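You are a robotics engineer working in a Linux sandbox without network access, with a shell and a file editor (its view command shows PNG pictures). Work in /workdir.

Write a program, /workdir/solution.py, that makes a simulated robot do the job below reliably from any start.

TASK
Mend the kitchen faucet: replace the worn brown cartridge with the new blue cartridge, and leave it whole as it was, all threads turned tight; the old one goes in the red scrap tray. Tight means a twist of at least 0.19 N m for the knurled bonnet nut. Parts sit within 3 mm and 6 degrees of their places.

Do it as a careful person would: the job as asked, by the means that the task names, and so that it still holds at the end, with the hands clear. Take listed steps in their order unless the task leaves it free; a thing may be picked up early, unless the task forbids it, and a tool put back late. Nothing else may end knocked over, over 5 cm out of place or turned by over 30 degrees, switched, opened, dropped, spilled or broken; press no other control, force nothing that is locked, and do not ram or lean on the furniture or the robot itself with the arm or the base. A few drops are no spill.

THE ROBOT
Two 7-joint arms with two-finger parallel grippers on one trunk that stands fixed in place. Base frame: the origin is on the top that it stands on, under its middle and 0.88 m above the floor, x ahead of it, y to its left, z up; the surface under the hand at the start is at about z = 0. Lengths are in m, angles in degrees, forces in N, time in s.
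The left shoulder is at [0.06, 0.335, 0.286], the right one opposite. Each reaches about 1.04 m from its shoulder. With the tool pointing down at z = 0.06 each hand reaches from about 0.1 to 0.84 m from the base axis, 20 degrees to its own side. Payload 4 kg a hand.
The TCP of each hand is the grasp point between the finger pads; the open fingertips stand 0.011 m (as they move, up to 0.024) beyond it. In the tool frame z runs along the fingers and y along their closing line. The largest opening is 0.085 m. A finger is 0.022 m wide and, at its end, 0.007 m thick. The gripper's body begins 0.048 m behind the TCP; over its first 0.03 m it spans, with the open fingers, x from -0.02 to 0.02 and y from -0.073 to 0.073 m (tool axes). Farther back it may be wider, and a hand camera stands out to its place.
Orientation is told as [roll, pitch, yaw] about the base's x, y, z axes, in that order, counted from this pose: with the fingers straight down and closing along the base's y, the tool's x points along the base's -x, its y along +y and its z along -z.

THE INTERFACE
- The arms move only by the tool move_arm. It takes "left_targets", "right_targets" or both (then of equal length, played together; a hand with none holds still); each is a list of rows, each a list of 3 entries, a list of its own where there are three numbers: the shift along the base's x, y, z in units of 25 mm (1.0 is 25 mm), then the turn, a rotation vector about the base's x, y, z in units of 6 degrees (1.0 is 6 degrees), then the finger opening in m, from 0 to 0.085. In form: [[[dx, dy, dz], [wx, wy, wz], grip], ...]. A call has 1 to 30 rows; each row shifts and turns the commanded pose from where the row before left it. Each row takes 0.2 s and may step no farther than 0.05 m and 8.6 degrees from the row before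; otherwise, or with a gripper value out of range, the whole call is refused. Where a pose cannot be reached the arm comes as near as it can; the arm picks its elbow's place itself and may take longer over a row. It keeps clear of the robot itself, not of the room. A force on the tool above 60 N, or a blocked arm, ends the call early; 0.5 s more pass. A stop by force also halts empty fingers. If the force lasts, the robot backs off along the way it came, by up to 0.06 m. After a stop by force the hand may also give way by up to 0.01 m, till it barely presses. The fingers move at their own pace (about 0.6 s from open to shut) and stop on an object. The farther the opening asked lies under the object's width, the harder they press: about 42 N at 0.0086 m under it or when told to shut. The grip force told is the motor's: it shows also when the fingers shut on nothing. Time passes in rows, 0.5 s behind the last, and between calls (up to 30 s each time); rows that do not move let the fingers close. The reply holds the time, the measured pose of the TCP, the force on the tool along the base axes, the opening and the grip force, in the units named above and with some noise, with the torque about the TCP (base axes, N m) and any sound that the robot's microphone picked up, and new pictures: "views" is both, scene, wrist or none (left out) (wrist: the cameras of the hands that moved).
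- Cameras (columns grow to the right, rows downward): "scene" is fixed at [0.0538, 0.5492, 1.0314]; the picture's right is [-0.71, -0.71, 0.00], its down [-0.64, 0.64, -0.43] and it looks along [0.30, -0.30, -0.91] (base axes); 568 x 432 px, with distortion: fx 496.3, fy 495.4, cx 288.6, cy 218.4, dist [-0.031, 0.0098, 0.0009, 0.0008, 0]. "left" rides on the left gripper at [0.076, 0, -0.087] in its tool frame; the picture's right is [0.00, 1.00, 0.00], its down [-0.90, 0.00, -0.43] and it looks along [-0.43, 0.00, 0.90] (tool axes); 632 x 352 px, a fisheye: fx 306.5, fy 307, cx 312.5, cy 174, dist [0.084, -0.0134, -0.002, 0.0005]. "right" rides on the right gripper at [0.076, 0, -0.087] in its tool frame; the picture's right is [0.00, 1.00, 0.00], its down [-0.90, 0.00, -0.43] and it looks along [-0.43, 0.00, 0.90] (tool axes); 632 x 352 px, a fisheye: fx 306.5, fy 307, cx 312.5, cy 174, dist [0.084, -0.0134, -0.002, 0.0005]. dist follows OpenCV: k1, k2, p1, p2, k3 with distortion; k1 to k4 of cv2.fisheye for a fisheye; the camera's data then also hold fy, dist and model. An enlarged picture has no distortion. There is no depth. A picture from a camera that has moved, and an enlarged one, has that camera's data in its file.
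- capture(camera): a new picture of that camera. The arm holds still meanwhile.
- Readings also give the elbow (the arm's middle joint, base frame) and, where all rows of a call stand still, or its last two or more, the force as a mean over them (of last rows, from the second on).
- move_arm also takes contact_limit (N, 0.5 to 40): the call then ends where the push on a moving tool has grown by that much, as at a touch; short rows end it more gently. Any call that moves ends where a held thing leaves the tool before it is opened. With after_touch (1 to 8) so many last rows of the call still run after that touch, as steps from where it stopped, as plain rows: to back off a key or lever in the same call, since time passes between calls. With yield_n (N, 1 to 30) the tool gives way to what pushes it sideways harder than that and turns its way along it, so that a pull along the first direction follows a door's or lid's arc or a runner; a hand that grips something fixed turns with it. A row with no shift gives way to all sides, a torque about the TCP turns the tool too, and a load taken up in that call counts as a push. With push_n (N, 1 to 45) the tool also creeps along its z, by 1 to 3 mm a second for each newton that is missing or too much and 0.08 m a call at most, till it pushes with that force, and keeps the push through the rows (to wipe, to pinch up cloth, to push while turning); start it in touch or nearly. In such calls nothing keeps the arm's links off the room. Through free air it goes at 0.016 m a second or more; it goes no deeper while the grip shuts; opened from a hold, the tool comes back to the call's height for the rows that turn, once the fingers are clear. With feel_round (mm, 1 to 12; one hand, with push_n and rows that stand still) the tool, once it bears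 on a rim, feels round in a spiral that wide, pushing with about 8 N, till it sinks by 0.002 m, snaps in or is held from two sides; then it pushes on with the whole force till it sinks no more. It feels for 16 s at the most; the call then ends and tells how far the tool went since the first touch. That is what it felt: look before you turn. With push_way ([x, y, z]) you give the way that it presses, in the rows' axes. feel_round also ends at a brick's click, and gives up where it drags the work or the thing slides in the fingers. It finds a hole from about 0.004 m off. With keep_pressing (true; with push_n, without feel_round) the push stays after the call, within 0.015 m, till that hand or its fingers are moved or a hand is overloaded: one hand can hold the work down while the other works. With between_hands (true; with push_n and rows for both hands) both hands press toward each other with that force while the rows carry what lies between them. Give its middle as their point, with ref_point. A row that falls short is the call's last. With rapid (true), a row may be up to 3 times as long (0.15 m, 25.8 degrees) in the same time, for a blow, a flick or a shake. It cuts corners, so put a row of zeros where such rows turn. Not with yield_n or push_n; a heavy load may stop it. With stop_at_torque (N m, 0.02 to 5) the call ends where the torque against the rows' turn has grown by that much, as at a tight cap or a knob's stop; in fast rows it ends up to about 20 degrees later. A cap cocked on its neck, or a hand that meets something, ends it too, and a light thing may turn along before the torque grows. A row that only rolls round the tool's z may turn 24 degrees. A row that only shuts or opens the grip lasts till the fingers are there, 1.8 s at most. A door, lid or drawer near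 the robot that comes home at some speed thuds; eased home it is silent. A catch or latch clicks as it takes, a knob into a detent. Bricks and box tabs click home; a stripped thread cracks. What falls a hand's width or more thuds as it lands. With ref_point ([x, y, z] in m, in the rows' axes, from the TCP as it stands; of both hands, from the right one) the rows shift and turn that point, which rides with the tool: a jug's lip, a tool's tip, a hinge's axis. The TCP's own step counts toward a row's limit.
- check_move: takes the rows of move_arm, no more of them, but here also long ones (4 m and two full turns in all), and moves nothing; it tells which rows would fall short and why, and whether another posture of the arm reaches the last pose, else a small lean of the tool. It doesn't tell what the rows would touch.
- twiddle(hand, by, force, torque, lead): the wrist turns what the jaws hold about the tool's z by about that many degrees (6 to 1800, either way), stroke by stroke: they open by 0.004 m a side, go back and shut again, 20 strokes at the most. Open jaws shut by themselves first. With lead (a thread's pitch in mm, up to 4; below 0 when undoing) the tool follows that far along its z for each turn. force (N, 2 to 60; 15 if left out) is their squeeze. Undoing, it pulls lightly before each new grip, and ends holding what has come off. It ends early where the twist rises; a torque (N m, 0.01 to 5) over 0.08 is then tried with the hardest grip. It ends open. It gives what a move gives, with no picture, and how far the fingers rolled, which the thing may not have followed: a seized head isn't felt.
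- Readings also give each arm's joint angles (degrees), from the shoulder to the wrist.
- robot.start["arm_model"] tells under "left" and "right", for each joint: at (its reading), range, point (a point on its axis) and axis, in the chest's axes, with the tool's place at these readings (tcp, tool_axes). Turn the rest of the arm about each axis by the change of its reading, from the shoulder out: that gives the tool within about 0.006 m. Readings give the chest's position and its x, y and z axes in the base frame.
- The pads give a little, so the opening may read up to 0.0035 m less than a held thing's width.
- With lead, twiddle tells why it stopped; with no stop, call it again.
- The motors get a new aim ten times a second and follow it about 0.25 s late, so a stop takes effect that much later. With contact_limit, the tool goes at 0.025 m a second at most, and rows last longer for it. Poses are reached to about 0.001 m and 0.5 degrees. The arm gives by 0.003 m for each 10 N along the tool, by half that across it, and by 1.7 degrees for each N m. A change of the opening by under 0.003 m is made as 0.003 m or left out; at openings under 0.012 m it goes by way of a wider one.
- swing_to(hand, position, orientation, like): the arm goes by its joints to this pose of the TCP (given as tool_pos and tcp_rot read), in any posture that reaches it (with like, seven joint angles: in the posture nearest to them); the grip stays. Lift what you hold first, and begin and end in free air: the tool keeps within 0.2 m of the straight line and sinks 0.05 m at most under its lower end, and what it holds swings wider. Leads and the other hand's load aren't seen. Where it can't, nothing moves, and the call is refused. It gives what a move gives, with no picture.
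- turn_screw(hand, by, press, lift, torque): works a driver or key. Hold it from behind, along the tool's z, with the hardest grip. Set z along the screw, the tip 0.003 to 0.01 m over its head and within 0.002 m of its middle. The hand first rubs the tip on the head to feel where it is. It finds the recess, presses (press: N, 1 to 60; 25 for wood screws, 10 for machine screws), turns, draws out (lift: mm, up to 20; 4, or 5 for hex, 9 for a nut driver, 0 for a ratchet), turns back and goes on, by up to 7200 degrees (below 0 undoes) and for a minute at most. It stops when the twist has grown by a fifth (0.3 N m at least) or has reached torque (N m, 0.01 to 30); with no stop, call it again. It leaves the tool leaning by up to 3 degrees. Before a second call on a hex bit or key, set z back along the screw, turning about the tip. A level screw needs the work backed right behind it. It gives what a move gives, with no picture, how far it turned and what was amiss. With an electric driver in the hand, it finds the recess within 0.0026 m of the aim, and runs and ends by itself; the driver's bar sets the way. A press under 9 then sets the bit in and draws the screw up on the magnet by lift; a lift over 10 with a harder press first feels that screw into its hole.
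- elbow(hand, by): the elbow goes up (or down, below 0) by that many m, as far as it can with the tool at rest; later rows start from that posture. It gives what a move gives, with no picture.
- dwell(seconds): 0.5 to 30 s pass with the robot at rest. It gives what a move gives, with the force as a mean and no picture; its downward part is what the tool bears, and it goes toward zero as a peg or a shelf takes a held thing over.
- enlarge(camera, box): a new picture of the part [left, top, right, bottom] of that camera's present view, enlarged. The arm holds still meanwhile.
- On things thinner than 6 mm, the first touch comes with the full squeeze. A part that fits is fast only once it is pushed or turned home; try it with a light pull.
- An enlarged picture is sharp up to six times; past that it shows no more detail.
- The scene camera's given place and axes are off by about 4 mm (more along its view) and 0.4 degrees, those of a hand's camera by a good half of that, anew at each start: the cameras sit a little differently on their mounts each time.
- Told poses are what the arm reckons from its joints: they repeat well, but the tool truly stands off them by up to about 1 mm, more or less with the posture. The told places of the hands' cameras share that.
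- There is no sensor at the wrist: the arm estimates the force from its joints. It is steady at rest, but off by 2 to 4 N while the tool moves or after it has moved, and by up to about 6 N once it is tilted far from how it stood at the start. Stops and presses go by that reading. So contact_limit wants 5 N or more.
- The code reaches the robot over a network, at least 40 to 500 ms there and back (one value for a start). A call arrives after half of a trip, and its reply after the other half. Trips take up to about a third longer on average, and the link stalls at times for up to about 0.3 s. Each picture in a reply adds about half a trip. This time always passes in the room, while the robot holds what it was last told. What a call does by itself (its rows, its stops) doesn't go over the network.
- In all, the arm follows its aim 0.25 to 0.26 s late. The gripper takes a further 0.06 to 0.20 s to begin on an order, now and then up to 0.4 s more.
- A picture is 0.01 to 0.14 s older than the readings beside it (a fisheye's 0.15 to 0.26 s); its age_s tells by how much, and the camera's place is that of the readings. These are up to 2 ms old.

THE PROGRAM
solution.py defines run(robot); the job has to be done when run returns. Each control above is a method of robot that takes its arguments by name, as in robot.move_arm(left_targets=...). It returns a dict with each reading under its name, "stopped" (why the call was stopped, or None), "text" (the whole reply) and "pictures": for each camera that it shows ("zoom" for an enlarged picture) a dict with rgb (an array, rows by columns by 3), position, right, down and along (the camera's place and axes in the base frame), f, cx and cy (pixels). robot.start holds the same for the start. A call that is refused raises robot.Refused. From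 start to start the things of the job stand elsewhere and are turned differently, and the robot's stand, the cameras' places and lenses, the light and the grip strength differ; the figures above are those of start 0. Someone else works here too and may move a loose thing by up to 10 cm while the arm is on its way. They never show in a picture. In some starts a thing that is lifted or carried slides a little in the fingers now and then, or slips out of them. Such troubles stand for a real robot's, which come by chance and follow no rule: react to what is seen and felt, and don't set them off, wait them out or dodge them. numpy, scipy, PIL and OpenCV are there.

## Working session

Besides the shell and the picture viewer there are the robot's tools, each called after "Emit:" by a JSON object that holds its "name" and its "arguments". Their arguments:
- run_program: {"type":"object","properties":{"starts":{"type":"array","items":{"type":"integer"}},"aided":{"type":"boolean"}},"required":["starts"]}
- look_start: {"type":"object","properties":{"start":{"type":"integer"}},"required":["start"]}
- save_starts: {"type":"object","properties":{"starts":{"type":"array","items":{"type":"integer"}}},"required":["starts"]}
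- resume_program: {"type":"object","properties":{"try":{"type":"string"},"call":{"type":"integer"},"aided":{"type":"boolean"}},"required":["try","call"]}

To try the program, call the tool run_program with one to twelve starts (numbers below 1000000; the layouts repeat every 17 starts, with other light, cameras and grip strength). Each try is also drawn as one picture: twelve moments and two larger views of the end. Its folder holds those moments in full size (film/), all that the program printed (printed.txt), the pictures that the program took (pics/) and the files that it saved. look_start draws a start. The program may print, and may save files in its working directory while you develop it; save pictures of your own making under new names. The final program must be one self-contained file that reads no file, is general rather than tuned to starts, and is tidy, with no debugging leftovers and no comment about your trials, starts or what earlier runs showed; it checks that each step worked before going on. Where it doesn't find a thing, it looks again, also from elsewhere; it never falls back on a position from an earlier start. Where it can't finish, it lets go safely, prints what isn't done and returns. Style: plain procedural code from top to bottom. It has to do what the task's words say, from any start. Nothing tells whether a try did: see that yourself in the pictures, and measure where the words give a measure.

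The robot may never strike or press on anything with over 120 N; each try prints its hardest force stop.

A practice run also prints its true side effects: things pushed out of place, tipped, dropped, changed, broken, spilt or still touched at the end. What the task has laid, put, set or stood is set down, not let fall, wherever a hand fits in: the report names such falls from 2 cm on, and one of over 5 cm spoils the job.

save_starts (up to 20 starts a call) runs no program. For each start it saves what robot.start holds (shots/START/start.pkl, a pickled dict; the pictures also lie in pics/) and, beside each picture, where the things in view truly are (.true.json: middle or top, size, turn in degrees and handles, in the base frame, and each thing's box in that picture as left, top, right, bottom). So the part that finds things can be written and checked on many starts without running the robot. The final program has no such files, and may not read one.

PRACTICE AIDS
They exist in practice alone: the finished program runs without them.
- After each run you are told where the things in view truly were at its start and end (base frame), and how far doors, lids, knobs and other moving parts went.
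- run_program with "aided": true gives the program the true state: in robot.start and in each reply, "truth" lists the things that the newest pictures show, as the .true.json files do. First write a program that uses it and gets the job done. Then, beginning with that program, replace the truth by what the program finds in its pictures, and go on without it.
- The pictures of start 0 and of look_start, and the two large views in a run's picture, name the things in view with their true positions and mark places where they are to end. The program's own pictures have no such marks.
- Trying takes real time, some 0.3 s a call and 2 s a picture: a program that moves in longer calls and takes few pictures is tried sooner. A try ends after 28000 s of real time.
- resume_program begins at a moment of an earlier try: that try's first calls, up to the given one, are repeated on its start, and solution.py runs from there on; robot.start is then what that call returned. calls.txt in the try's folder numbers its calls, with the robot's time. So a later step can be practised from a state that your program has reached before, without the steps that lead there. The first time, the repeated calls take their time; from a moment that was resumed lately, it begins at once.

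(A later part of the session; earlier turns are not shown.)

Emit:
{"name": "run_program", "arguments": {"starts": [100,101,102,104,106,108,112,114], "aided": true}}

```text
start 100: the program ran to its end; ended at 637 s after 249 calls; force stops 3, the hardest at 97 N; side effects: none; picture: runs/018_start100/film.png
truly, at the start (base frame, m): new blue cartridge middle [0.412, 0.372, 0.053], turned 118.0 degrees; dome cover middle [0.32, 0.385, 0.112], turned -91.0 degrees; lever handle middle [0.286, 0.386, 0.155], turned -91.0 degrees; red scrap tray top [0.307, 0.095, 0.019], turned -91.0 degrees; laser measure middle [0.585, 0.391, 0.374], turned 179.0 degrees; moisture meter middle [0.581, 0.591, 0.373], turned 179.0 degrees; outlet tester middle [0.552, 0.131, 0.377], turned -91.0 degrees; sander switch middle [0.488, 0.056, 0.108], turned to -25.0 degrees (shut -25.0, open 25.0); orbital sander middle [0.532, 0.042, 0.078], turned 89.0 degrees; red scrap tray middle [0.307, 0.095, 0.029], turned -91.0 degrees; line laser middle [0.584, 0.261, 0.408], turned 179.0 degrees; stud finder middle [0.588, 0.711, 0.376], turned 179.0 degrees; faucet leaflet middle [0.559, 0.413, 0.133], turned -92.0 degrees; sander battery middle [0.608, 0.053, 0.083], turned 89.0 degrees; staple gun lever middle [0.569, -0.164, 0.134], turned to -0.0 degrees (shut 0.0, open 24.0); sanding pad middle [0.532, 0.051, 0.007], turned to -0.0 degrees (shut 0.0, open 360.0)
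truly, at the end (base frame, m): new blue cartridge middle [0.412, 0.372, 0.053], turned 118.0 degrees; pressure ring middle [0.32, 0.386, 0.123], turned -91.0 degrees; dome cover middle [0.457, 0.605, 0.038], turned -1.0 degrees; knurled bonnet nut middle [0.32, 0.385, 0.111], turned -91.0 degrees; lever handle middle [0.344, 0.7, 0.035], turned -91.0 degrees; worn brown cartridge middle [0.318, 0.385, 0.117], turned -91.0 degrees; red scrap tray top [0.307, 0.095, 0.019], turned -91.0 degrees; faucet body middle [0.272, 0.386, 0.058], turned -91.0 degrees; faucet job board middle [0.31, 0.385, 0.015], turned -91.0 degrees; laser measure middle [0.585, 0.391, 0.374], turned 179.0 degrees; faucet leaflet middle [0.559, 0.413, 0.133], turned -92.0 degrees; voltage pen middle [0.583, 0.491, 0.37], turned 179.0 degrees; laser measure button middle [0.601, 0.391, 0.391], slid to -0.0 (shut 0.0, open 0.003); red scrap tray middle [0.307, 0.095, 0.029], turned -91.0 degrees; sander switch middle [0.488, 0.056, 0.108], turned to -25.0 degrees (shut -25.0, open 25.0)
truly, parts that move: sander switch turns from -25 (shut) to 25 (open) degrees: -25 at the start, -25 to -25 on the way, -25 at the end; staple gun lever turns from 0 (shut) to 24 (open) degrees: -0 at the start, -0 to -0 on the way, -0 at the end; sanding pad turns from 0 (shut) to 360 (open) degrees: -0 at the start, -0 to -0 on the way, -0 at the end; sander battery gauge button slides from 0 (shut) to 2 (open) mm: -0 at the start, -0 to -0 on the way, -0 at the end; laser measure button slides from 0 (shut) to 3 (open) mm: -0 at the start, -0 to -0 on the way, -0 at the end
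Trying anew: the dome cover slipped out of the fingers.
Stopped: the dome cover is nowhere to be seen. Not done: take off the dome cover, take off the bonnet nut, take off the pressure ring, scrap the worn cartridge, fit the new cartridge, fit the pressure ring, fit the bonnet nut, fit the dome cover, fit the lever, see that the worn cartridge is still in the tray.

start 101: the program ran to its end; ended at 785 s after 451 calls; force stops 0; side effects: none; picture: runs/018_start101/film.png
truly, at the start (base frame, m): new blue cartridge middle [0.437, -0.377, 0.053], turned -29.0 degrees; dome cover middle [0.358, -0.193, 0.112], turned -81.0 degrees; lever handle middle [0.325, -0.198, 0.155], turned -81.0 degrees; red scrap tray top [0.393, -0.481, 0.019], turned -81.0 degrees; moisture meter middle [0.582, 0.053, 0.373], turned -171.0 degrees; voltage pen middle [0.6, -0.045, 0.37], turned -171.0 degrees; stud finder middle [0.569, 0.173, 0.376], turned -171.0 degrees; voltage pen button middle [0.647, -0.038, 0.383], slid to -0.0 (shut 0.0, open 0.003); laser measure middle [0.619, -0.143, 0.374], turned -171.0 degrees; stud finder button middle [0.583, 0.175, 0.395], slid to -0.0 (shut 0.0, open 0.003); outlet tester middle [0.629, -0.405, 0.377], turned -81.0 degrees; sander switch middle [0.578, -0.489, 0.108], turned to -25.0 degrees (shut -25.0, open 25.0); laser measure button middle [0.634, -0.141, 0.391], slid to -0.0 (shut 0.0, open 0.003); tape measure middle [0.679, -0.529, 0.38], turned -101.0 degrees; red scrap tray middle [0.393, -0.481, 0.029], turned -81.0 degrees; carpenters pencil middle [0.692, -0.638, 0.364], turned -168.0 degrees
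truly, at the end (base frame, m): new blue cartridge middle [0.357, -0.193, 0.117], turned -81.0 degrees; dome cover middle [0.359, -0.192, 0.112], turned -82.0 degrees; lever handle middle [0.325, -0.199, 0.155], turned -79.0 degrees; worn brown cartridge middle [0.392, -0.48, 0.057], turned -82.0 degrees; red scrap tray top [0.393, -0.481, 0.019], turned -81.0 degrees; sander switch middle [0.578, -0.489, 0.108], turned to -25.0 degrees (shut -25.0, open 25.0); outlet tester middle [0.629, -0.405, 0.377], turned -81.0 degrees; tape measure middle [0.679, -0.529, 0.38], turned -101.0 degrees; red scrap tray middle [0.393, -0.481, 0.029], turned -81.0 degrees; orbital sander middle [0.624, -0.496, 0.078], turned 99.0 degrees; line laser middle [0.639, -0.272, 0.408], turned -171.0 degrees; sander battery middle [0.697, -0.473, 0.083], turned 99.0 degrees; sanding pad middle [0.622, -0.487, 0.007], turned to -0.0 degrees (shut 0.0, open 360.0); sander battery gauge button middle [0.699, -0.412, 0.065], slid to -0.0 (shut 0.0, open 0.002); spares drawer middle [0.542, 0.38, 0.307], slid to 0.0 (shut 0.0, open 0.133); line laser switch middle [0.649, -0.27, 0.463], turned to -25.0 degrees (shut -25.0, open 25.0)
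truly, parts that move: voltage pen button slides from 0 (shut) to 3 (open) mm: -0 at the start, -0 to -0 on the way, -0 at the end; stud finder button slides from 0 (shut) to 3 (open) mm: -0 at the start, -0 to -0 on the way, -0 at the end; sander switch turns from -25 (shut) to 25 (open) degrees: -25 at the start, -25 to -25 on the way, -25 at the end; laser measure button slides from 0 (shut) to 3 (open) mm: -0 at the start, -0 to -0 on the way, -0 at the end; spares drawer slides from 0 (shut) to 133 (open) mm: 0 at the start, 0 to 0 on the way, 0 at the end; staple gun lever turns from 0 (shut) to 24 (open) degrees: -0 at the start, -0 to -0 on the way, -0 at the end; sanding pad turns from 0 (shut) to 360 (open) degrees: -0 at the start, -0 to -0 on the way, -0 at the end; line laser switch turns from -25 (shut) to 25 (open) degrees: -25 at the start, -25 to -25 on the way, -25 at the end
Trying anew: the pressure ring slipped out of the fingers.
The faucet is mended.

start 102: the program ran to its end; ended at 1397 s after 553 calls; force stops 1, the hardest at 84 N; side effects: none; picture: runs/018_start102/film.png
truly, at the start (base frame, m): new blue cartridge middle [0.199, 0.274, 0.053], turned -76.0 degrees; dome cover middle [0.318, 0.413, 0.112], turned -91.0 degrees; lever handle middle [0.285, 0.414, 0.155], turned -91.0 degrees; red scrap tray top [0.304, 0.123, 0.019], turned -91.0 degrees; sander switch middle [0.484, 0.083, 0.108], turned to -25.0 degrees (shut -25.0, open 25.0); outlet tester middle [0.549, 0.157, 0.377], turned -91.0 degrees; tape measure middle [0.577, 0.027, 0.38], turned -111.0 degrees; voltage pen middle [0.582, 0.517, 0.37], turned 179.0 degrees; moisture meter middle [0.581, 0.617, 0.373], turned 179.0 degrees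; orbital sander middle [0.528, 0.068, 0.078], turned 89.0 degrees; line laser middle [0.581, 0.287, 0.408], turned 179.0 degrees; red scrap tray middle [0.304, 0.123, 0.029], turned -91.0 degrees; staple gun lever middle [0.564, -0.138, 0.134], turned to -0.0 degrees (shut 0.0, open 24.0); sander battery middle [0.605, 0.079, 0.083], turned 89.0 degrees; sanding pad middle [0.528, 0.078, 0.007], turned to -0.0 degrees (shut 0.0, open 360.0); filled panel middle [0.265, -0.098, 0.01], turned -88.0 degrees
truly, at the end (base frame, m): dome cover middle [0.319, 0.413, 0.112], turned -95.0 degrees; lever handle middle [0.285, 0.413, 0.156], turned -89.0 degrees; worn brown cartridge middle [0.311, 0.13, 0.038], turned -91.0 degrees; red scrap tray top [0.304, 0.123, 0.019], turned -91.0 degrees; sander switch middle [0.484, 0.083, 0.108], turned to -25.0 degrees (shut -25.0, open 25.0); red scrap tray middle [0.304, 0.123, 0.029], turned -91.0 degrees; orbital sander middle [0.528, 0.068, 0.078], turned 89.0 degrees; sander battery middle [0.605, 0.079, 0.083], turned 89.0 degrees; sanding pad middle [0.528, 0.078, 0.007], turned to -0.0 degrees (shut 0.0, open 360.0); sander battery gauge button middle [0.617, 0.139, 0.065], slid to -0.0 (shut 0.0, open 0.002); sander battery release button middle [0.614, 0.019, 0.083], slid to -0.0 (shut 0.0, open 0.003); staple gun lever middle [0.564, -0.138, 0.134], turned to -0.0 degrees (shut 0.0, open 24.0); filled panel middle [0.265, -0.098, 0.01], turned -88.0 degrees; staple gun middle [0.537, -0.142, 0.058], turned -171.0 degrees; faucet body middle [0.27, 0.414, 0.058], turned -91.0 degrees; faucet leaflet middle [0.555, 0.427, 0.133], turned -92.0 degrees
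truly, parts that move: sander switch turns from -25 (shut) to 25 (open) degrees: -25 at the start, -25 to -25 on the way, -25 at the end; staple gun lever turns from 0 (shut) to 24 (open) degrees: -0 at the start, -0 to -0 on the way, -0 at the end; sanding pad turns from 0 (shut) to 360 (open) degrees: -0 at the start, -0 to -0 on the way, -0 at the end; sander battery gauge button slides from 0 (shut) to 2 (open) mm: -0 at the start, -0 to -0 on the way, -0 at the end; sander battery release button slides from 0 (shut) to 3 (open) mm: -0 at the start, -0 to -0 on the way, -0 at the end
Trying anew: the worn cartridge slipped out of the fingers.
Trying anew: the new cartridge slipped out of the fingers.
The faucet is mended.

start 104: the program ran to its end; ended at 773 s after 289 calls; force stops 1, the hardest at 88 N; side effects: none; picture: runs/018_start104/film.png
truly, at the start (base frame, m): new blue cartridge middle [0.403, 0.186, 0.053], turned 49.0 degrees; dome cover middle [0.363, 0.348, 0.112], turned -97.0 degrees; lever handle middle [0.329, 0.352, 0.155], turned -97.0 degrees; red scrap tray top [0.319, 0.061, 0.019], turned -97.0 degrees; outlet tester middle [0.567, 0.07, 0.377], turned -97.0 degrees; sander switch middle [0.495, 0.003, 0.108], turned to -25.0 degrees (shut -25.0, open 25.0); tape measure middle [0.582, -0.062, 0.38], turned -117.0 degrees; moisture meter middle [0.644, 0.525, 0.373], turned 173.0 degrees; red scrap tray middle [0.319, 0.061, 0.029], turned -97.0 degrees; carpenters pencil middle [0.564, -0.171, 0.364], turned 176.0 degrees; orbital sander middle [0.537, -0.016, 0.078], turned 83.0 degrees; voltage pen middle [0.636, 0.425, 0.37], turned 173.0 degrees; line laser middle [0.612, 0.196, 0.408], turned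 173.0 degrees; sander battery middle [0.614, -0.013, 0.083], turned 83.0 degrees; sanding pad middle [0.538, -0.007, 0.007], turned to -0.0 degrees (shut 0.0, open 360.0); line laser switch middle [0.622, 0.195, 0.463], turned to -25.0 degrees (shut -25.0, open 25.0)
truly, at the end (base frame, m): new blue cartridge middle [0.403, 0.186, 0.053], turned 49.0 degrees; dome cover middle [0.369, 0.367, 0.144], turned -91.0 degrees; knurled bonnet nut middle [0.363, 0.348, 0.111], turned -97.0 degrees; lever handle middle [0.42, 0.658, 0.035], turned -96.0 degrees; red scrap tray top [0.319, 0.061, 0.019], turned -97.0 degrees; faucet body middle [0.315, 0.353, 0.058], turned -97.0 degrees; faucet job board middle [0.353, 0.349, 0.015], turned -97.0 degrees; laser measure middle [0.627, 0.325, 0.374], turned 173.0 degrees; faucet leaflet middle [0.609, 0.343, 0.133], turned -97.0 degrees; voltage pen middle [0.636, 0.425, 0.37], turned 173.0 degrees; laser measure button middle [0.643, 0.323, 0.391], slid to -0.0 (shut 0.0, open 0.003); line laser middle [0.612, 0.196, 0.408], turned 173.0 degrees; moisture meter middle [0.644, 0.525, 0.373], turned 173.0 degrees; voltage pen button middle [0.683, 0.419, 0.383], slid to -0.0 (shut 0.0, open 0.003); line laser switch middle [0.622, 0.195, 0.463], turned to -25.0 degrees (shut -25.0, open 25.0); outlet tester middle [0.567, 0.07, 0.377], turned -97.0 degrees
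truly, parts that move: sander switch turns from -25 (shut) to 25 (open) degrees: -25 at the start, -25 to -25 on the way, -25 at the end; sanding pad turns from 0 (shut) to 360 (open) degrees: -0 at the start, -0 to -0 on the way, -0 at the end; line laser switch turns from -25 (shut) to 25 (open) degrees: -25 at the start, -25 to -25 on the way, -25 at the end; spares drawer slides from 0 (shut) to 133 (open) mm: 0 at the start, 0 to 0 on the way, 0 at the end; wedges drawer slides from 0 (shut) to 133 (open) mm: 0 at the start, 0 to 0 on the way, 0 at the end; sander battery gauge button slides from 0 (shut) to 2 (open) mm: -0 at the start, -0 to -0 on the way, -0 at the end; flat battery gauge button slides from 0 (shut) to 2 (open) mm: -0 at the start, -0 to -0 on the way, -0 at the end; laser measure button slides from 0 (shut) to 3 (open) mm: -0 at the start, -0 to -0 on the way, -0 at the end
Trying anew: the dome cover slipped out of the fingers.
Stopped: the dome cover is nowhere to be seen. Not done: take off the dome cover, take off the bonnet nut, take off the pressure ring, scrap the worn cartridge, fit the new cartridge, fit the pressure ring, fit the bonnet nut, fit the dome cover, fit the lever, see that the worn cartridge is still in the tray.

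start 106: the program ran to its end; ended at 382 s after 150 calls; force stops 2, the hardest at 60 N; side effects: none; picture: runs/018_start106/film.png
truly, at the start (base frame, m): new blue cartridge middle [0.443, -0.314, 0.053], turned 94.0 degrees; dome cover middle [0.378, -0.173, 0.112], turned -79.0 degrees; lever handle middle [0.345, -0.179, 0.155], turned -79.0 degrees; red scrap tray top [0.422, -0.46, 0.019], turned -79.0 degrees; voltage pen middle [0.616, -0.018, 0.37], turned -169.0 degrees; moisture meter middle [0.595, 0.079, 0.373], turned -169.0 degrees; laser measure middle [0.637, -0.116, 0.374], turned -169.0 degrees; moisture meter button middle [0.622, 0.085, 0.389], slid to -0.0 (shut 0.0, open 0.003); voltage pen button middle [0.663, -0.009, 0.383], slid to -0.0 (shut 0.0, open 0.003); laser measure button middle [0.653, -0.113, 0.391], slid to -0.0 (shut 0.0, open 0.003); stud finder middle [0.578, 0.198, 0.376], turned -169.0 degrees; stud finder button middle [0.593, 0.201, 0.395], slid to -0.0 (shut 0.0, open 0.003); outlet tester middle [0.656, -0.377, 0.377], turned -79.0 degrees; line laser middle [0.661, -0.244, 0.408], turned -169.0 degrees; tape measure middle [0.709, -0.499, 0.38], turned -99.0 degrees; faucet leaflet middle [0.608, -0.074, 0.133], turned -80.0 degrees
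truly, at the end (base frame, m): new blue cartridge middle [0.443, -0.314, 0.053], turned 94.0 degrees; dome cover middle [0.378, -0.173, 0.112], turned -79.0 degrees; lever handle middle [0.421, 0.02, 0.031], turned 165.0 degrees; worn brown cartridge middle [0.376, -0.173, 0.117], turned -79.0 degrees; red scrap tray top [0.422, -0.46, 0.019], turned -79.0 degrees; stud finder middle [0.578, 0.198, 0.376], turned -169.0 degrees; moisture meter middle [0.595, 0.079, 0.373], turned -169.0 degrees; stud finder button middle [0.593, 0.201, 0.395], slid to -0.0 (shut 0.0, open 0.003); moisture meter button middle [0.622, 0.085, 0.389], slid to -0.0 (shut 0.0, open 0.003); tees drawer middle [0.521, 0.534, 0.385], slid to 0.0 (shut 0.0, open 0.133); voltage pen middle [0.616, -0.018, 0.37], turned -169.0 degrees; brads drawer middle [0.521, 0.534, 0.307], slid to -0.0 (shut 0.0, open 0.133); elbows drawer middle [0.497, 0.662, 0.385], slid to 0.0 (shut 0.0, open 0.133); voltage pen button middle [0.663, -0.009, 0.383], slid to -0.0 (shut 0.0, open 0.003); wedges drawer middle [0.545, 0.405, 0.385], slid to 0.0 (shut 0.0, open 0.133); pucks drawer middle [0.497, 0.662, 0.307], slid to 0.0 (shut 0.0, open 0.133)
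truly, parts that move: moisture meter button slides from 0 (shut) to 3 (open) mm: -0 at the start, -0 to -0 on the way, -0 at the end; voltage pen button slides from 0 (shut) to 3 (open) mm: -0 at the start, -0 to -0 on the way, -0 at the end; laser measure button slides from 0 (shut) to 3 (open) mm: -0 at the start, -0 to -0 on the way, -0 at the end; stud finder button slides from 0 (shut) to 3 (open) mm: -0 at the start, -0 to -0 on the way, -0 at the end; spares drawer slides from 0 (shut) to 133 (open) mm: 0 at the start, 0 to 0 on the way, 0 at the end; sander switch turns from -25 (shut) to 25 (open) degrees: -25 at the start, -25 to -25 on the way, -25 at the end; charged battery gauge button slides from 0 (shut) to 2 (open) mm: -0 at the start, -0 to -0 on the way, -0 at the end; sanding pad turns from 0 (shut) to 360 (open) degrees: -0 at the start, -0 to -0 on the way, -0 at the end
Trying anew: the lever slipped out of the fingers.
Trying anew: the lever slipped out of the fingers.
Trying anew: there is no room for the lever.
Trying anew: the lever slipped out of the fingers.
Trying anew: stopped in row 2 (right hand): the arm was blocked (forearm on something outside); the commanded pose is now the measured one.
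Trying anew: stopped in row 20 (right hand): the arm was blocked (hand on something outside); the commanded pose is now the measured one.
Trying anew: stopped in row 20 (right hand): the force on the tool passed its limit at 60 N (the readings are from after the stop); the commanded pose is now the measured one.
Trying anew: stopped in row 21 (right hand): the arm was blocked; the commanded pose is now the measured one.
Trying anew: stopped in row 20 (right hand): the force on the tool passed its limit at 60 N (the readings are from after the stop); the commanded pose is now the measured one.
Trying anew: stopped in row 21 (right hand): the arm was blocked (hand on something outside); the commanded pose is now the measured one.
Trying anew: stopped in row 21 (right hand): the arm was blocked; the commanded pose is now the measured one.
Trying anew: stopped in row 22 (right hand): the arm was blocked; the commanded pose is now the measured one.
Trying anew: stopped in row 20 (right hand): the arm was blocked; the commanded pose is now the measured one.
Trying anew: stopped in row 20 (right hand): the arm was blocked; the commanded pose is now the measured one.
Trying anew: stopped in row 21 (right hand): the arm was blocked (hand on something outside); the commanded pose is now the measured one.
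Trying anew: stopped in row 21 (right hand): the arm was blocked; the commanded pose is now the measured one.
Stopped: a step keeps going wrong. Not done: take off the lever, take off the dome cover, take off the bonnet nut, take off the pressure ring, scrap the worn cartridge, fit the new cartridge, fit the pressure ring, fit the bonnet nut, fit the dome cover, fit the lever, see that the worn cartridge is still in the tray.
The hand is not clear: stopped in row 5 (right hand): the arm was blocked; the commanded pose is now the measured one.

start 108: the program ran to its end; ended at 1259 s after 531 calls; force stops 0; side effects: none; picture: runs/018_start108/film.png
truly, at the start (base frame, m): new blue cartridge middle [0.359, 0.2, 0.053], turned 44.0 degrees; dome cover middle [0.308, 0.393, 0.112], turned -85.0 degrees; lever handle middle [0.275, 0.39, 0.155], turned -85.0 degrees; red scrap tray top [0.325, 0.103, 0.019], turned -85.0 degrees; voltage pen middle [0.56, 0.525, 0.37], turned -175.0 degrees; laser measure middle [0.572, 0.425, 0.374], turned -175.0 degrees; laser measure button middle [0.588, 0.427, 0.391], slid to -0.0 (shut 0.0, open 0.003); moisture meter middle [0.548, 0.624, 0.373], turned -175.0 degrees; voltage pen button middle [0.607, 0.529, 0.383], slid to -0.0 (shut 0.0, open 0.003); outlet tester middle [0.566, 0.164, 0.377], turned -85.0 degrees; moisture meter button middle [0.575, 0.626, 0.389], slid to -0.0 (shut 0.0, open 0.003); tape measure middle [0.608, 0.037, 0.38], turned -105.0 degrees; line laser middle [0.584, 0.296, 0.408], turned -175.0 degrees; carpenters pencil middle [0.613, -0.073, 0.364], turned -172.0 degrees; sander switch middle [0.509, 0.083, 0.108], turned to -25.0 degrees (shut -25.0, open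 25.0); stud finder middle [0.542, 0.744, 0.376], turned -175.0 degrees
truly, at the end (base frame, m): dome cover middle [0.31, 0.393, 0.112], turned -20.0 degrees; lever handle middle [0.275, 0.39, 0.155], turned -85.0 degrees; worn brown cartridge middle [0.328, 0.105, 0.057], turned -84.0 degrees; red scrap tray top [0.325, 0.103, 0.019], turned -85.0 degrees; sander switch middle [0.509, 0.083, 0.108], turned to -25.0 degrees (shut -25.0, open 25.0); outlet tester middle [0.566, 0.164, 0.377], turned -85.0 degrees; tape measure middle [0.608, 0.037, 0.38], turned -105.0 degrees; red scrap tray middle [0.325, 0.103, 0.029], turned -85.0 degrees; orbital sander middle [0.554, 0.073, 0.078], turned 95.0 degrees; line laser middle [0.584, 0.296, 0.408], turned -175.0 degrees; carpenters pencil middle [0.613, -0.073, 0.364], turned -172.0 degrees; sander battery middle [0.629, 0.092, 0.083], turned 95.0 degrees; sanding pad middle [0.553, 0.082, 0.007], turned to -0.0 degrees (shut 0.0, open 360.0); sander battery gauge button middle [0.635, 0.152, 0.065], slid to -0.0 (shut 0.0, open 0.002); sander battery release button middle [0.645, 0.033, 0.083], slid to -0.0 (shut 0.0, open 0.003); line laser switch middle [0.594, 0.297, 0.463], turned to -25.0 degrees (shut -25.0, open 25.0)
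truly, parts that move: laser measure button slides from 0 (shut) to 3 (open) mm: -0 at the start, -0 to -0 on the way, -0 at the end; voltage pen button slides from 0 (shut) to 3 (open) mm: -0 at the start, -0 to -0 on the way, -0 at the end; moisture meter button slides from 0 (shut) to 3 (open) mm: -0 at the start, -0 to -0 on the way, -0 at the end; sander switch turns from -25 (shut) to 25 (open) degrees: -25 at the start, -25 to -25 on the way, -25 at the end; stud finder button slides from 0 (shut) to 3 (open) mm: -0 at the start, -0 to -0 on the way, -0 at the end; sanding pad turns from 0 (shut) to 360 (open) degrees: -0 at the start, -0 to -0 on the way, -0 at the end; sander battery gauge button slides from 0 (shut) to 2 (open) mm: -0 at the start, -0 to -0 on the way, -0 at the end; flat battery gauge button slides from 0 (shut) to 2 (open) mm: -0 at the start, -0 to -0 on the way, -0 at the end
Trying anew: the lever slipped out of the fingers.
Trying anew: the dome cover slipped out of the fingers.
Trying anew: stopped in row 8 (left hand): the arm was blocked (upper arm on something outside); the commanded pose is now the measured one.
The arm keeps its posture: it found no way there; nothing moved
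Trying anew: the pressure ring slipped out of the fingers.
Trying anew: the lever is not where it was.
The faucet is mended.

start 112: the program ran to its end; ended at 1146 s after 509 calls; force stops 0; side effects: none; picture: runs/018_start112/film.png
truly, at the start (base frame, m): new blue cartridge middle [0.308, 0.156, 0.053], turned 160.0 degrees; dome cover middle [0.429, 0.271, 0.112], turned -104.0 degrees; lever handle middle [0.397, 0.279, 0.155], turned -104.0 degrees; red scrap tray top [0.348, -0.008, 0.019], turned -104.0 degrees; outlet tester middle [0.595, -0.032, 0.377], turned -104.0 degrees; sander switch middle [0.514, -0.089, 0.108], turned to -25.0 degrees (shut -25.0, open 25.0); red scrap tray middle [0.348, -0.008, 0.029], turned -104.0 degrees; tape measure middle [0.592, -0.165, 0.38], turned -124.0 degrees; line laser middle [0.656, 0.087, 0.408], turned 166.0 degrees; orbital sander middle [0.553, -0.113, 0.078], turned 76.0 degrees; faucet body middle [0.383, 0.282, 0.058], turned -104.0 degrees; line laser switch middle [0.666, 0.084, 0.463], turned to -25.0 degrees (shut -25.0, open 25.0); carpenters pencil middle [0.56, -0.271, 0.364], turned 169.0 degrees; moisture meter middle [0.732, 0.408, 0.373], turned 166.0 degrees; faucet job board middle [0.419, 0.273, 0.015], turned -104.0 degrees; sander battery middle [0.63, -0.121, 0.083], turned 76.0 degrees
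truly, at the end (base frame, m): dome cover middle [0.43, 0.27, 0.112], turned -104.0 degrees; lever handle middle [0.396, 0.278, 0.156], turned -104.0 degrees; worn brown cartridge middle [0.347, -0.011, 0.057], turned -105.0 degrees; red scrap tray top [0.348, -0.008, 0.019], turned -104.0 degrees; sander switch middle [0.514, -0.089, 0.108], turned to -25.0 degrees (shut -25.0, open 25.0); outlet tester middle [0.595, -0.032, 0.377], turned -104.0 degrees; tape measure middle [0.592, -0.165, 0.38], turned -124.0 degrees; red scrap tray middle [0.348, -0.008, 0.029], turned -104.0 degrees; orbital sander middle [0.553, -0.113, 0.078], turned 76.0 degrees; carpenters pencil middle [0.56, -0.271, 0.364], turned 169.0 degrees; line laser middle [0.656, 0.087, 0.408], turned 166.0 degrees; sander battery middle [0.63, -0.121, 0.083], turned 76.0 degrees; sanding pad middle [0.556, -0.104, 0.007], turned to -0.0 degrees (shut 0.0, open 360.0); sander battery gauge button middle [0.656, -0.065, 0.065], slid to -0.0 (shut 0.0, open 0.002); sander battery release button middle [0.625, -0.181, 0.083], slid to -0.0 (shut 0.0, open 0.003); staple gun lever middle [0.541, -0.322, 0.134], turned to -0.0 degrees (shut 0.0, open 24.0)
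truly, parts that move: sander switch turns from -25 (shut) to 25 (open) degrees: -25 at the start, -25 to -25 on the way, -25 at the end; line laser switch turns from -25 (shut) to 25 (open) degrees: -25 at the start, -25 to -25 on the way, -25 at the end; moisture meter button slides from 0 (shut) to 3 (open) mm: -0 at the start, -0 to -0 on the way, -0 at the end; stud finder button slides from 0 (shut) to 3 (open) mm: -0 at the start, -0 to -0 on the way, -0 at the end; sanding pad turns from 0 (shut) to 360 (open) degrees: -0 at the start, -0 to -0 on the way, -0 at the end; spares drawer slides from 0 (shut) to 133 (open) mm: 0 at the start, 0 to 0 on the way, 0 at the end; sander battery gauge button slides from 0 (shut) to 2 (open) mm: -0 at the start, -0 to -0 on the way, -0 at the end; wedges drawer slides from 0 (shut) to 133 (open) mm: 0 at the start, 0 to 0 on the way, 0 at the end
Trying anew: the lever slipped out of the fingers.
Trying anew: the lever slipped out of the fingers.
Trying anew: the lever slipped out of the fingers.
The faucet is mended.

start 114: the program ran to its end; ended at 950 s after 478 calls; force stops 0; side effects: none; picture: runs/018_start114/film.png
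truly, at the start (base frame, m): new blue cartridge middle [0.436, 0.275, 0.053], turned 170.0 degrees; dome cover middle [0.358, 0.336, 0.112], turned -95.0 degrees; lever handle middle [0.325, 0.339, 0.155], turned -95.0 degrees; red scrap tray top [0.324, 0.048, 0.019], turned -95.0 degrees; outlet tester middle [0.572, 0.066, 0.377], turned -95.0 degrees; tape measure middle [0.591, -0.066, 0.38], turned -115.0 degrees; sander switch middle [0.502, -0.004, 0.108], turned to -25.0 degrees (shut -25.0, open 25.0); line laser middle [0.612, 0.193, 0.408], turned 175.0 degrees; laser measure middle [0.623, 0.322, 0.374], turned 175.0 degrees; voltage pen middle [0.629, 0.422, 0.37], turned 175.0 degrees; red scrap tray middle [0.324, 0.048, 0.029], turned -95.0 degrees; moisture meter middle [0.634, 0.522, 0.373], turned 175.0 degrees; laser measure button middle [0.639, 0.321, 0.391], slid to -0.0 (shut 0.0, open 0.003); carpenters pencil middle [0.577, -0.176, 0.364], turned 178.0 degrees; orbital sander middle [0.544, -0.022, 0.078], turned 85.0 degrees; moisture meter button middle [0.661, 0.52, 0.389], slid to -0.0 (shut 0.0, open 0.003)
truly, at the end (base frame, m): dome cover middle [0.359, 0.336, 0.112], turned -95.0 degrees; lever handle middle [0.325, 0.339, 0.156], turned -95.0 degrees; worn brown cartridge middle [0.325, 0.046, 0.057], turned -95.0 degrees; red scrap tray top [0.324, 0.048, 0.019], turned -95.0 degrees; sander switch middle [0.502, -0.004, 0.108], turned to -25.0 degrees (shut -25.0, open 25.0); outlet tester middle [0.572, 0.066, 0.377], turned -95.0 degrees; tape measure middle [0.591, -0.066, 0.38], turned -115.0 degrees; red scrap tray middle [0.324, 0.048, 0.029], turned -95.0 degrees; orbital sander middle [0.544, -0.022, 0.078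], turned 85.0 degrees; line laser middle [0.612, 0.193, 0.408], turned 175.0 degrees; carpenters pencil middle [0.577, -0.176, 0.364], turned 178.0 degrees; sander battery middle [0.621, -0.016, 0.083], turned 85.0 degrees; sanding pad middle [0.545, -0.013, 0.007], turned to -0.0 degrees (shut 0.0, open 360.0); sander battery gauge button middle [0.637, 0.042, 0.065], slid to -0.0 (shut 0.0, open 0.002); sander battery release button middle [0.626, -0.077, 0.083], slid to -0.0 (shut 0.0, open 0.003); staple gun lever middle [0.567, -0.23, 0.134], turned to -0.0 degrees (shut 0.0, open 24.0)
truly, parts that move: sander switch turns from -25 (shut) to 25 (open) degrees: -25 at the start, -25 to -25 on the way, -25 at the end; laser measure button slides from 0 (shut) to 3 (open) mm: -0 at the start, -0 to -0 on the way, -0 at the end; moisture meter button slides from 0 (shut) to 3 (open) mm: -0 at the start, -0 to -0 on the way, -0 at the end; voltage pen button slides from 0 (shut) to 3 (open) mm: -0 at the start, -0 to -0 on the way, -0 at the end; stud finder button slides from 0 (shut) to 3 (open) mm: -0 at the start, -0 to -0 on the way, -0 at the end; sanding pad turns from 0 (shut) to 360 (open) degrees: -0 at the start, -0 to -0 on the way, -0 at the end; sander battery gauge button slides from 0 (shut) to 2 (open) mm: -0 at the start, -0 to -0 on the way, -0 at the end; spares drawer slides from 0 (shut) to 133 (open) mm: 0 at the start, 0 to 0 on the way, 0 at the end
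Trying anew: the pressure ring slipped out of the fingers.
Trying anew: the pressure ring slipped out of the fingers.
The faucet is mended.
```

```bash
cd /workdir && python3 dev/sum.py 018 | grep -v "errs "
```

```text
== 018_start100 249 636.8 end cpu 62 unwinds 4
   52 118.6 identified new 0.72 [90.7 -12.9 15.3] y-151.5 t0.0 7s
   79 175.8 DROP dome [14.9 60.4 156.4] y-0.4 t1.5
   80 177.5 !! Mishap the dome cover slipped out of the fingers | hand [15.4 65. 188.2] y0.1 t0.3 w0.0 None
   88 195.2 identified dome 0.22 [58.4 62. 73.8] y-148.7 t92.8 2s
   115 262.1 identified dome 0.00 [116.2 222.8 22.3] y-2.3 t81.6 2s
   126 298.2 identified dome 0.67 [136.2 245.2 36.2] y-91.3 t88.8 2s
   128 311.4 !! Mishap stopped in row 11 (left hand): the force on the tool passed its limit at 86 N (the readings are from after the stop); the command
   134 327.1 identified dome 0.00 [107.9 311.6 45.9] y-179.0 t88.7 3s
   142 351.0 identified dome 0.00 [-0.3 0.1 81.2] y0.0 t0.3 2s
   168 408.2 identified dome 0.00 [116.2 222.9 22.7] y-1.3 t81.3 2s
   169 418.8 !! Mishap stopped in row 30 (left hand): the force on the tool passed its limit at 97 N (the readings are from after the stop); the command
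   179 441.4 identified dome 0.00 [107.9 312.4 42.8] y-179.2 t88.6 2s
   187 464.9 identified dome 0.00 [-0.2 0.1 81.4] y0.0 t0.0 2s
   215 524.6 identified dome 0.00 [116.2 223.2 22.8] y-1.9 t81.7 2s
   226 560.4 identified dome 0.70 [136. 245.2 36.6] y-91.1 t88.8 2s
  ... 19
  marks le .74/.79 do .71/.75 | tw NOSNAP
== 018_start101 451 784.7 end cpu 30 unwinds 1
   50 106.0 identified new 0.75 [49.4 -193.1 14.9] y51.7 t0.1 8s
   205 396.9 DROP ring [0.4 -0.3 170.2] y-0.4 t0.0
   206 398.3 !! Mishap the pressure ring slipped out of the fingers | hand [1. -0.1 196. ] y-0.0 t0.7 w0.0 None
   213 414.7 identified ring 0.77 [-0.3 -0.9 117.7] y0.0 t2.7 2s
  marks le .72/.78 do .68/.78 nu .79/.84 ri .73/.80 ol .72/.77 ne .79/.79 | tw 0.21 0.21 -0.23 snap
== 018_start102 553 1396.8 end cpu 164 unwinds 4
   50 118.6 identified new 0.68 [-115.6 -140.3 14.9] y15.7 t0.2 8s
   169 379.4 DROP old [-2.7 -89.2 81. ] y-0.4 t0.6
   170 380.8 !! Mishap the worn cartridge slipped out of the fingers | hand [-1.1 -89. 147.9] y-0.1 t0.1 w0.0 None
   177 398.8 identified old 0.28 [20.4 -101.2 72. ] y-21.9 t109.1 8s
   200 460.9 identified old 0.24 [85.1 181.2 35.6] y7.6 t89.0 7s
   207 489.3 identified old 0.58 [69.5 -80.7 32.5] y19.2 t91.3 7s
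   216 521.5 identified old 0.30 [116.6 236.4 44.6] y38.4 t93.7 7s
   218 539.5 !! Mishap stopped in row 8 (left hand): the force on the tool passed its limit at 84 N (the readings are from after the stop); the commande
   224 556.6 identified old 0.24 [131. -33.7 44.8] y98.2 t108.6 7s
   231 584.7 identified old 0.27 [2.4 -2.5 84.4] y-16.2 t13.4 7s
   257 652.6 identified old 0.58 [-39.1 -283.4 36.7] y-6.9 t91.3 8s
   283 726.4 identified old 0.44 [-0.6 -282.8 35.7] y-172.2 t89.5 8s
   289 751.9 identified old 0.24 [86. 173.7 34. ] y80.7 t87.0 8s
   296 780.2 identified old 0.29 [117. 238. 45.2] y3.4 t95.9 8s
   303 809.3 identified old 0.27 [55.7 -274.8 53.3] y-108.8 t101.7 8s
  ... 20
  marks le .69/.76 do .69/.73 nu .78/.82 ri .72/.78 ol .71/.75 ne .73/.78 | tw 0.71 0.71 0.02 snap
== 018_start104 289 772.7 end cpu 77 unwinds 13
   50 110.1 identified new 0.72 [57.3 -154.7 15. ] y145.7 t0.2 8s
   76 162.1 DROP dome [10.5 44.2 169.3] y0.1 t0.4
   77 163.5 !! Mishap the dome cover slipped out of the fingers | hand [10.1 44. 205.5] y-0.3 t0.3 w0.0 None
   84 177.7 identified dome 0.26 [23.5 58.4 73.7] y88.9 t94.2 2s
   111 234.8 identified dome 0.00 [79.9 65.9 41.9] y0.2 t98.5 2s
   117 256.1 identified dome 0.00 [107.5 311.5 45.7] y-180.0 t89.6 3s
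   124 277.8 identified dome 0.25 [21.2 59.5 75.6] y88.0 t97.6 2s
   130 296.1 identified dome 0.13 [33. 170.8 54.4] y-87.8 t105.4 2s
   137 316.9 identified dome 0.00 [3.9 -1.4 94.6] y81.2 t172.9 2s
   151 368.0 identified dome 0.25 [2.7 1.6 87.8] y-0.0 t3.5 2s
   183 449.0 identified dome 0.00 [108. 67.1 10.2] y-1.6 t2.5 2s
   189 469.9 identified dome 0.00 [108. 312.6 43. ] y-178.7 t88.8 2s
   196 493.3 identified dome 0.30 [111.5 -69.4 44.2] y-179.7 t89.9 2s
   203 514.7 identified dome 0.26 [11.5 50.6 83.4] y10.4 t94.2 3s
   210 535.6 identified dome 0.00 [3.9 -4.6 98.3] y58.2 t175.2 2s
  ... 23
  marks le .75/.77 do .74/.78 | tw NOSNAP
== 018_start106 150 382.0 end cpu 57 unwinds 1
   47 104.2 identified new 0.75 [36.4 -149.8 14.6] y173.4 t0.1 8s
   57 127.3 SOUND ['heard: thud']
   57 129.7 DROP lever [13.4 74.9 138.7] y0.3 t0.9
   58 131.1 !! Mishap the lever slipped out of the fingers | hand [12.7 74.4 166. ] y0.1 t0.1 w0.0 None
   65 146.6 identified lever 0.69 [14.3 59.2 44.8] y-0.2 t0.1 7s
   75 172.3 DROP lever [42.4 229.2 49.1] y-60.8 t3.6
   76 173.6 !! Mishap the lever slipped out of the fingers | hand [43.3 228.5 74.8] y-30.2 t10.4 w28.2 None
   84 190.6 identified lever 0.63 [49.9 209.3 34. ] y-36.4 t87.7 8s
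   93 211.7 !! Mishap there is no room for the lever | hand [51.9 216.1 68.3] y59.0 t14.6 w37.8 None
   94 217.1 DROP lever [54.9 245.9 72. ] y-96.7 t75.4
   95 218.5 !! Mishap the lever slipped out of the fingers | hand [55.2 253. 85.4] y14.7 t27.8 w0.0 None
   102 233.8 identified lever 0.34 [133.5 281. 30.8] y104.5 t89.2 8s
   125 290.5 identified lever 0.78 [-41.6 255.8 45. ] y53.3 t175.9 8s
   136 323.2 !! Mishap stopped in row 2 (right hand): the arm was blocked (forearm on something outside); the commanded pose is now the measured one | h
   137 328.2 !! Mishap stopped in row 20 (right hand): the arm was blocked (hand on something outside); the commanded pose is now the measured one | han
  ... 28
  marks le .69/.77 | tw NOSNAP
== 018_start108 530 1258.9 end cpu 93 unwinds 2
   51 122.5 identified new 0.68 [31.4 -195.5 14.8] y128.3 t0.3 7s
   61 151.2 DROP lever [40.2 230.8 70.5] y0.4 t0.3
   62 152.8 !! Mishap the lever slipped out of the fingers | hand [40.1 230.8 96.7] y-0.1 t0.4 w0.0 None
   69 170.4 identified lever 0.71 [36.7 211.2 16.9] y0.5 t0.3 8s
   79 199.9 DROP dome [25. 131.9 76.3] y0.0 t0.3
   80 201.9 !! Mishap the dome cover slipped out of the fingers | hand [24.5 131.9 112.6] y-0.2 t0.2 w0.0 None
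   87 218.9 identified dome 0.76 [3.7 176.2 64.8] y170.8 t179.9 3s
   93 239.1 identified dome 0.72 [3.8 176.3 65.1] y115.3 t179.8 3s
   104 274.1 !! Mishap stopped in row 8 (left hand): the arm was blocked (upper arm on something outside); the commanded pose is now the measured one | 
   122 322.3 identified dome 0.63 [51.9 282. 44.2] y-29.8 t89.8 2s
   145 375.4 identified dome 0.64 [62.2 282.9 16.5] y0.1 t0.3 2s
   259 628.7 play {'push_n': 10, 'feel_round': 3} True [0.1 0.7 145.7] y-15.5 t0.8 F [-0.7, 0.0, 0.5] M [-0.01, -0.08, 0.03] ['the left tool went since 
   273 653.8 DROP ring [-4.6 147.5 51.6] y-39.9 t0.9
   274 655.4 !! Mishap the pressure ring slipped out of the fingers | hand [-3.8 146.6 76.9] y-39.9 t0.3 w0.0 None
   281 673.4 identified ring 0.58 [-4.9 167. 16.9] y-0.1 t1.3 2s
  ... 24
  marks le .03/.77 do .68/.74 nu .78/.82 ri .67/.75 ol .67/.74 ne .74/.79 | tw 0.55 0.55 -0.04 snap
== 018_start112 509 1146.3 end cpu 89 unwinds 1
   52 123.4 identified new 0.67 [-90.7 -141.9 15.2] y-98.6 t0.5 8s
   62 148.2 SOUND ['heard: thud']
   62 151.4 DROP lever [17.7 94.8 136.8] y0.3 t0.8
   63 153.1 !! Mishap the lever slipped out of the fingers | hand [17.5 94.4 163.1] y0.0 t0.4 w0.0 None
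   70 169.0 identified lever 0.71 [19.7 80.2 44.9] y2.0 t0.3 8s
   80 197.3 DROP lever [55.1 316.2 42.5] y-30.9 t0.1
   81 199.2 !! Mishap the lever slipped out of the fingers | hand [54.3 316.3 69.2] y0.1 t0.6 w0.0 None
   88 214.7 identified lever 0.19 [85.5 367.9 40.7] y-6.7 t95.0 7s
   112 281.8 identified lever 0.73 [55.2 372.1 9.1] y-39.1 t29.9 7s
   118 306.0 identified lever 0.72 [55.2 372.3 9.2] y-39.1 t29.6 8s
   130 338.7 DROP lever [55. 327.3 39.4] y-20.5 t5.4
   131 340.2 !! Mishap the lever slipped out of the fingers | hand [55.9 326. 64.7] y-64.8 t8.1 w0.0 None
   138 355.7 identified lever 0.00 [88.4 376. 28.6] y-11.2 t89.3 7s
   158 415.7 identified lever 0.71 [51.2 377.8 7.9] y-37.4 t22.2 7s
   164 440.1 identified lever 0.69 [51.7 377.9 7.1] y-37.3 t22.6 8s
  marks le .69/.77 do .68/.80 nu .81/.86 ri .71/.79 ol .73/.77 ne .77/.80 | tw 0.61 0.6 0.11 snap
== 018_start114 478 950.3 end cpu 32 unwinds 1
   45 111.7 identified new 0.80 [81.9 -56.6 14.7] y-95.4 t0.0 7s
   146 341.7 DROP ring [-49.9 164.3 42.2] y0.0 t0.3
   147 343.1 !! Mishap the pressure ring slipped out of the fingers | hand [-49.3 164.5 67.6] y-0.1 t0.7 w0.0 None
   154 360.9 identified ring 0.76 [-48.5 155.9 16.7] y-0.1 t0.1 1s
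   205 458.0 DROP ring [-24.3 77.3 119.6] y-0.0 t0.5
   206 459.3 !! Mishap the pressure ring slipped out of the fingers | hand [-23.1 77.8 144.3] y-0.1 t0.5 w0.0 None
   213 477.3 identified ring 0.76 [-31.1 96.7 44.1] y-0.1 t0.3 2s
  marks le .75/.79 do .71/.80 nu .83/.86 ri .72/.80 ol .74/.78 ne .77/.81 | tw 0.51 0.5 -0.2 snap
```

```bash
cd /workdir && for s in 100 102 104 106 108; do echo == $s; sed -E 's/ +/ /g; s/\(the readings are from after the stop\)//; s/; the commanded pose is now the measured one//; s/stopped in row [0-9]+ \((left|right) hand\): the (force|arm)[^|]*$//' runs/018_start$s/log.txt | grep -B3 -A1 -m2 -E "passed its limit|was blocked" | cut -c1-260; done
```

```text
== 100
 126 298.2 fit dome 0.67 [136.2 245.2 36.2] y-91.3 t88.8 TRUE [135.2 221.1 38. ] tilt 89 n3 v3
 126 298.2 identified dome 0.67 [136.2 245.2 36.2] y-91.3 t88.8 2s
 126 298.2 dump 6 ident_dome
 128 311.4 !! Mishap stopped in row 11 (left hand): the force on the tool passed its limit at 86 N  | hand [113. 269.5 315.9] y-61.7 t29.2 w85.3 
 128 311.4 inspect dome [174. 264. 15.]
--
 168 408.2 inspect dome [174. 212. 15.]
 168 408.2 inspect dome [174. 264. 15.]
 168 408.2 inspect dome [118. 188. 30.]
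 169 418.8 !! Mishap stopped in row 30 (left hand): the force on the tool passed its limit at 97 N  | hand [103.5 154.2 313.3] y-82.2 t14.0 w85.3 
 169 418.8 inspect dome [ 82. 304. 32.]
== 102
 216 521.5 identified old 0.30 [116.6 236.4 44.6] y38.4 t93.7 7s
 216 521.5 dump 7 ident_old
 216 521.5 inspect old [138. -76. 15.]
 218 539.5 !! Mishap stopped in row 8 (left hand): the force on the tool passed its limit at 84 N  | hand [115.2 -32.4 318.6] y-61.3 t29.9 w84.8 
 218 539.5 inspect old [114. 0. 30.]
== 104
 265 696.5 identified dome 0.00 [108.1 311.9 43.5] y-179.7 t88.2 2s
 265 696.5 dump 20 ident_dome
 265 696.5 inspect dome [138. -84. 15.]
 267 709.0 !! Mishap stopped in row 8 (left hand): the force on the tool passed its limit at 88 N  | hand [117.6 -41.1 319.5] y-61.3 t31.1 w85.3 
 267 709.0 inspect dome [ 90. -84. 30.]
== 106
 134 314.4 fit lever 0.76 [-41.5 255.5 64.1] y85.6 t175.8 TRUE [-21.7 283.7 50. ] tilt 176 n3 v1
 134 314.4 hold [-3.7 0. -9.9] t148.8 w37.8
 134 314.4 set_down [-340.2 239.1 0. ] y-10.5 t90.0 0
 136 323.2 !! Mishap stopped in row 2 (right hand): the arm was blocked (forearm on something outside) | hand [ 51.9 285.2 233.2] y85.0 t55.1 w37.8 
 136 323.2 put_away
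 136 323.2 set_down [-340.2 239.1 0. ] y-10.5 t90.0 0
 137 328.2 !! Mishap stopped in row 20 (right hand): the arm was blocked (hand on something outside) | hand [ 62.9 293.6 272.3] y105.8 t59.8 w37.8 
 137 328.2 put_away
== 108
 102 262.1 fit dome 0.74 [ 3.5 173.9 81.3] y3.7 t177.3 TRUE [ 3.6 176.6 61. ] tilt 180 n3 v1
 102 262.1 hold [13.1 0.2 7.9] t149.1 w55.5
 102 262.1 set_down [-345.6 -360.9 0. ] y-5.6 t90.0 9.23
 104 274.1 !! Mishap stopped in row 8 (left hand): the arm was blocked (upper arm on something outside) | hand [ 55.8 262.2 99.8] y-172.6 t50.0 w55.5 
 104 274.1 put_away
```

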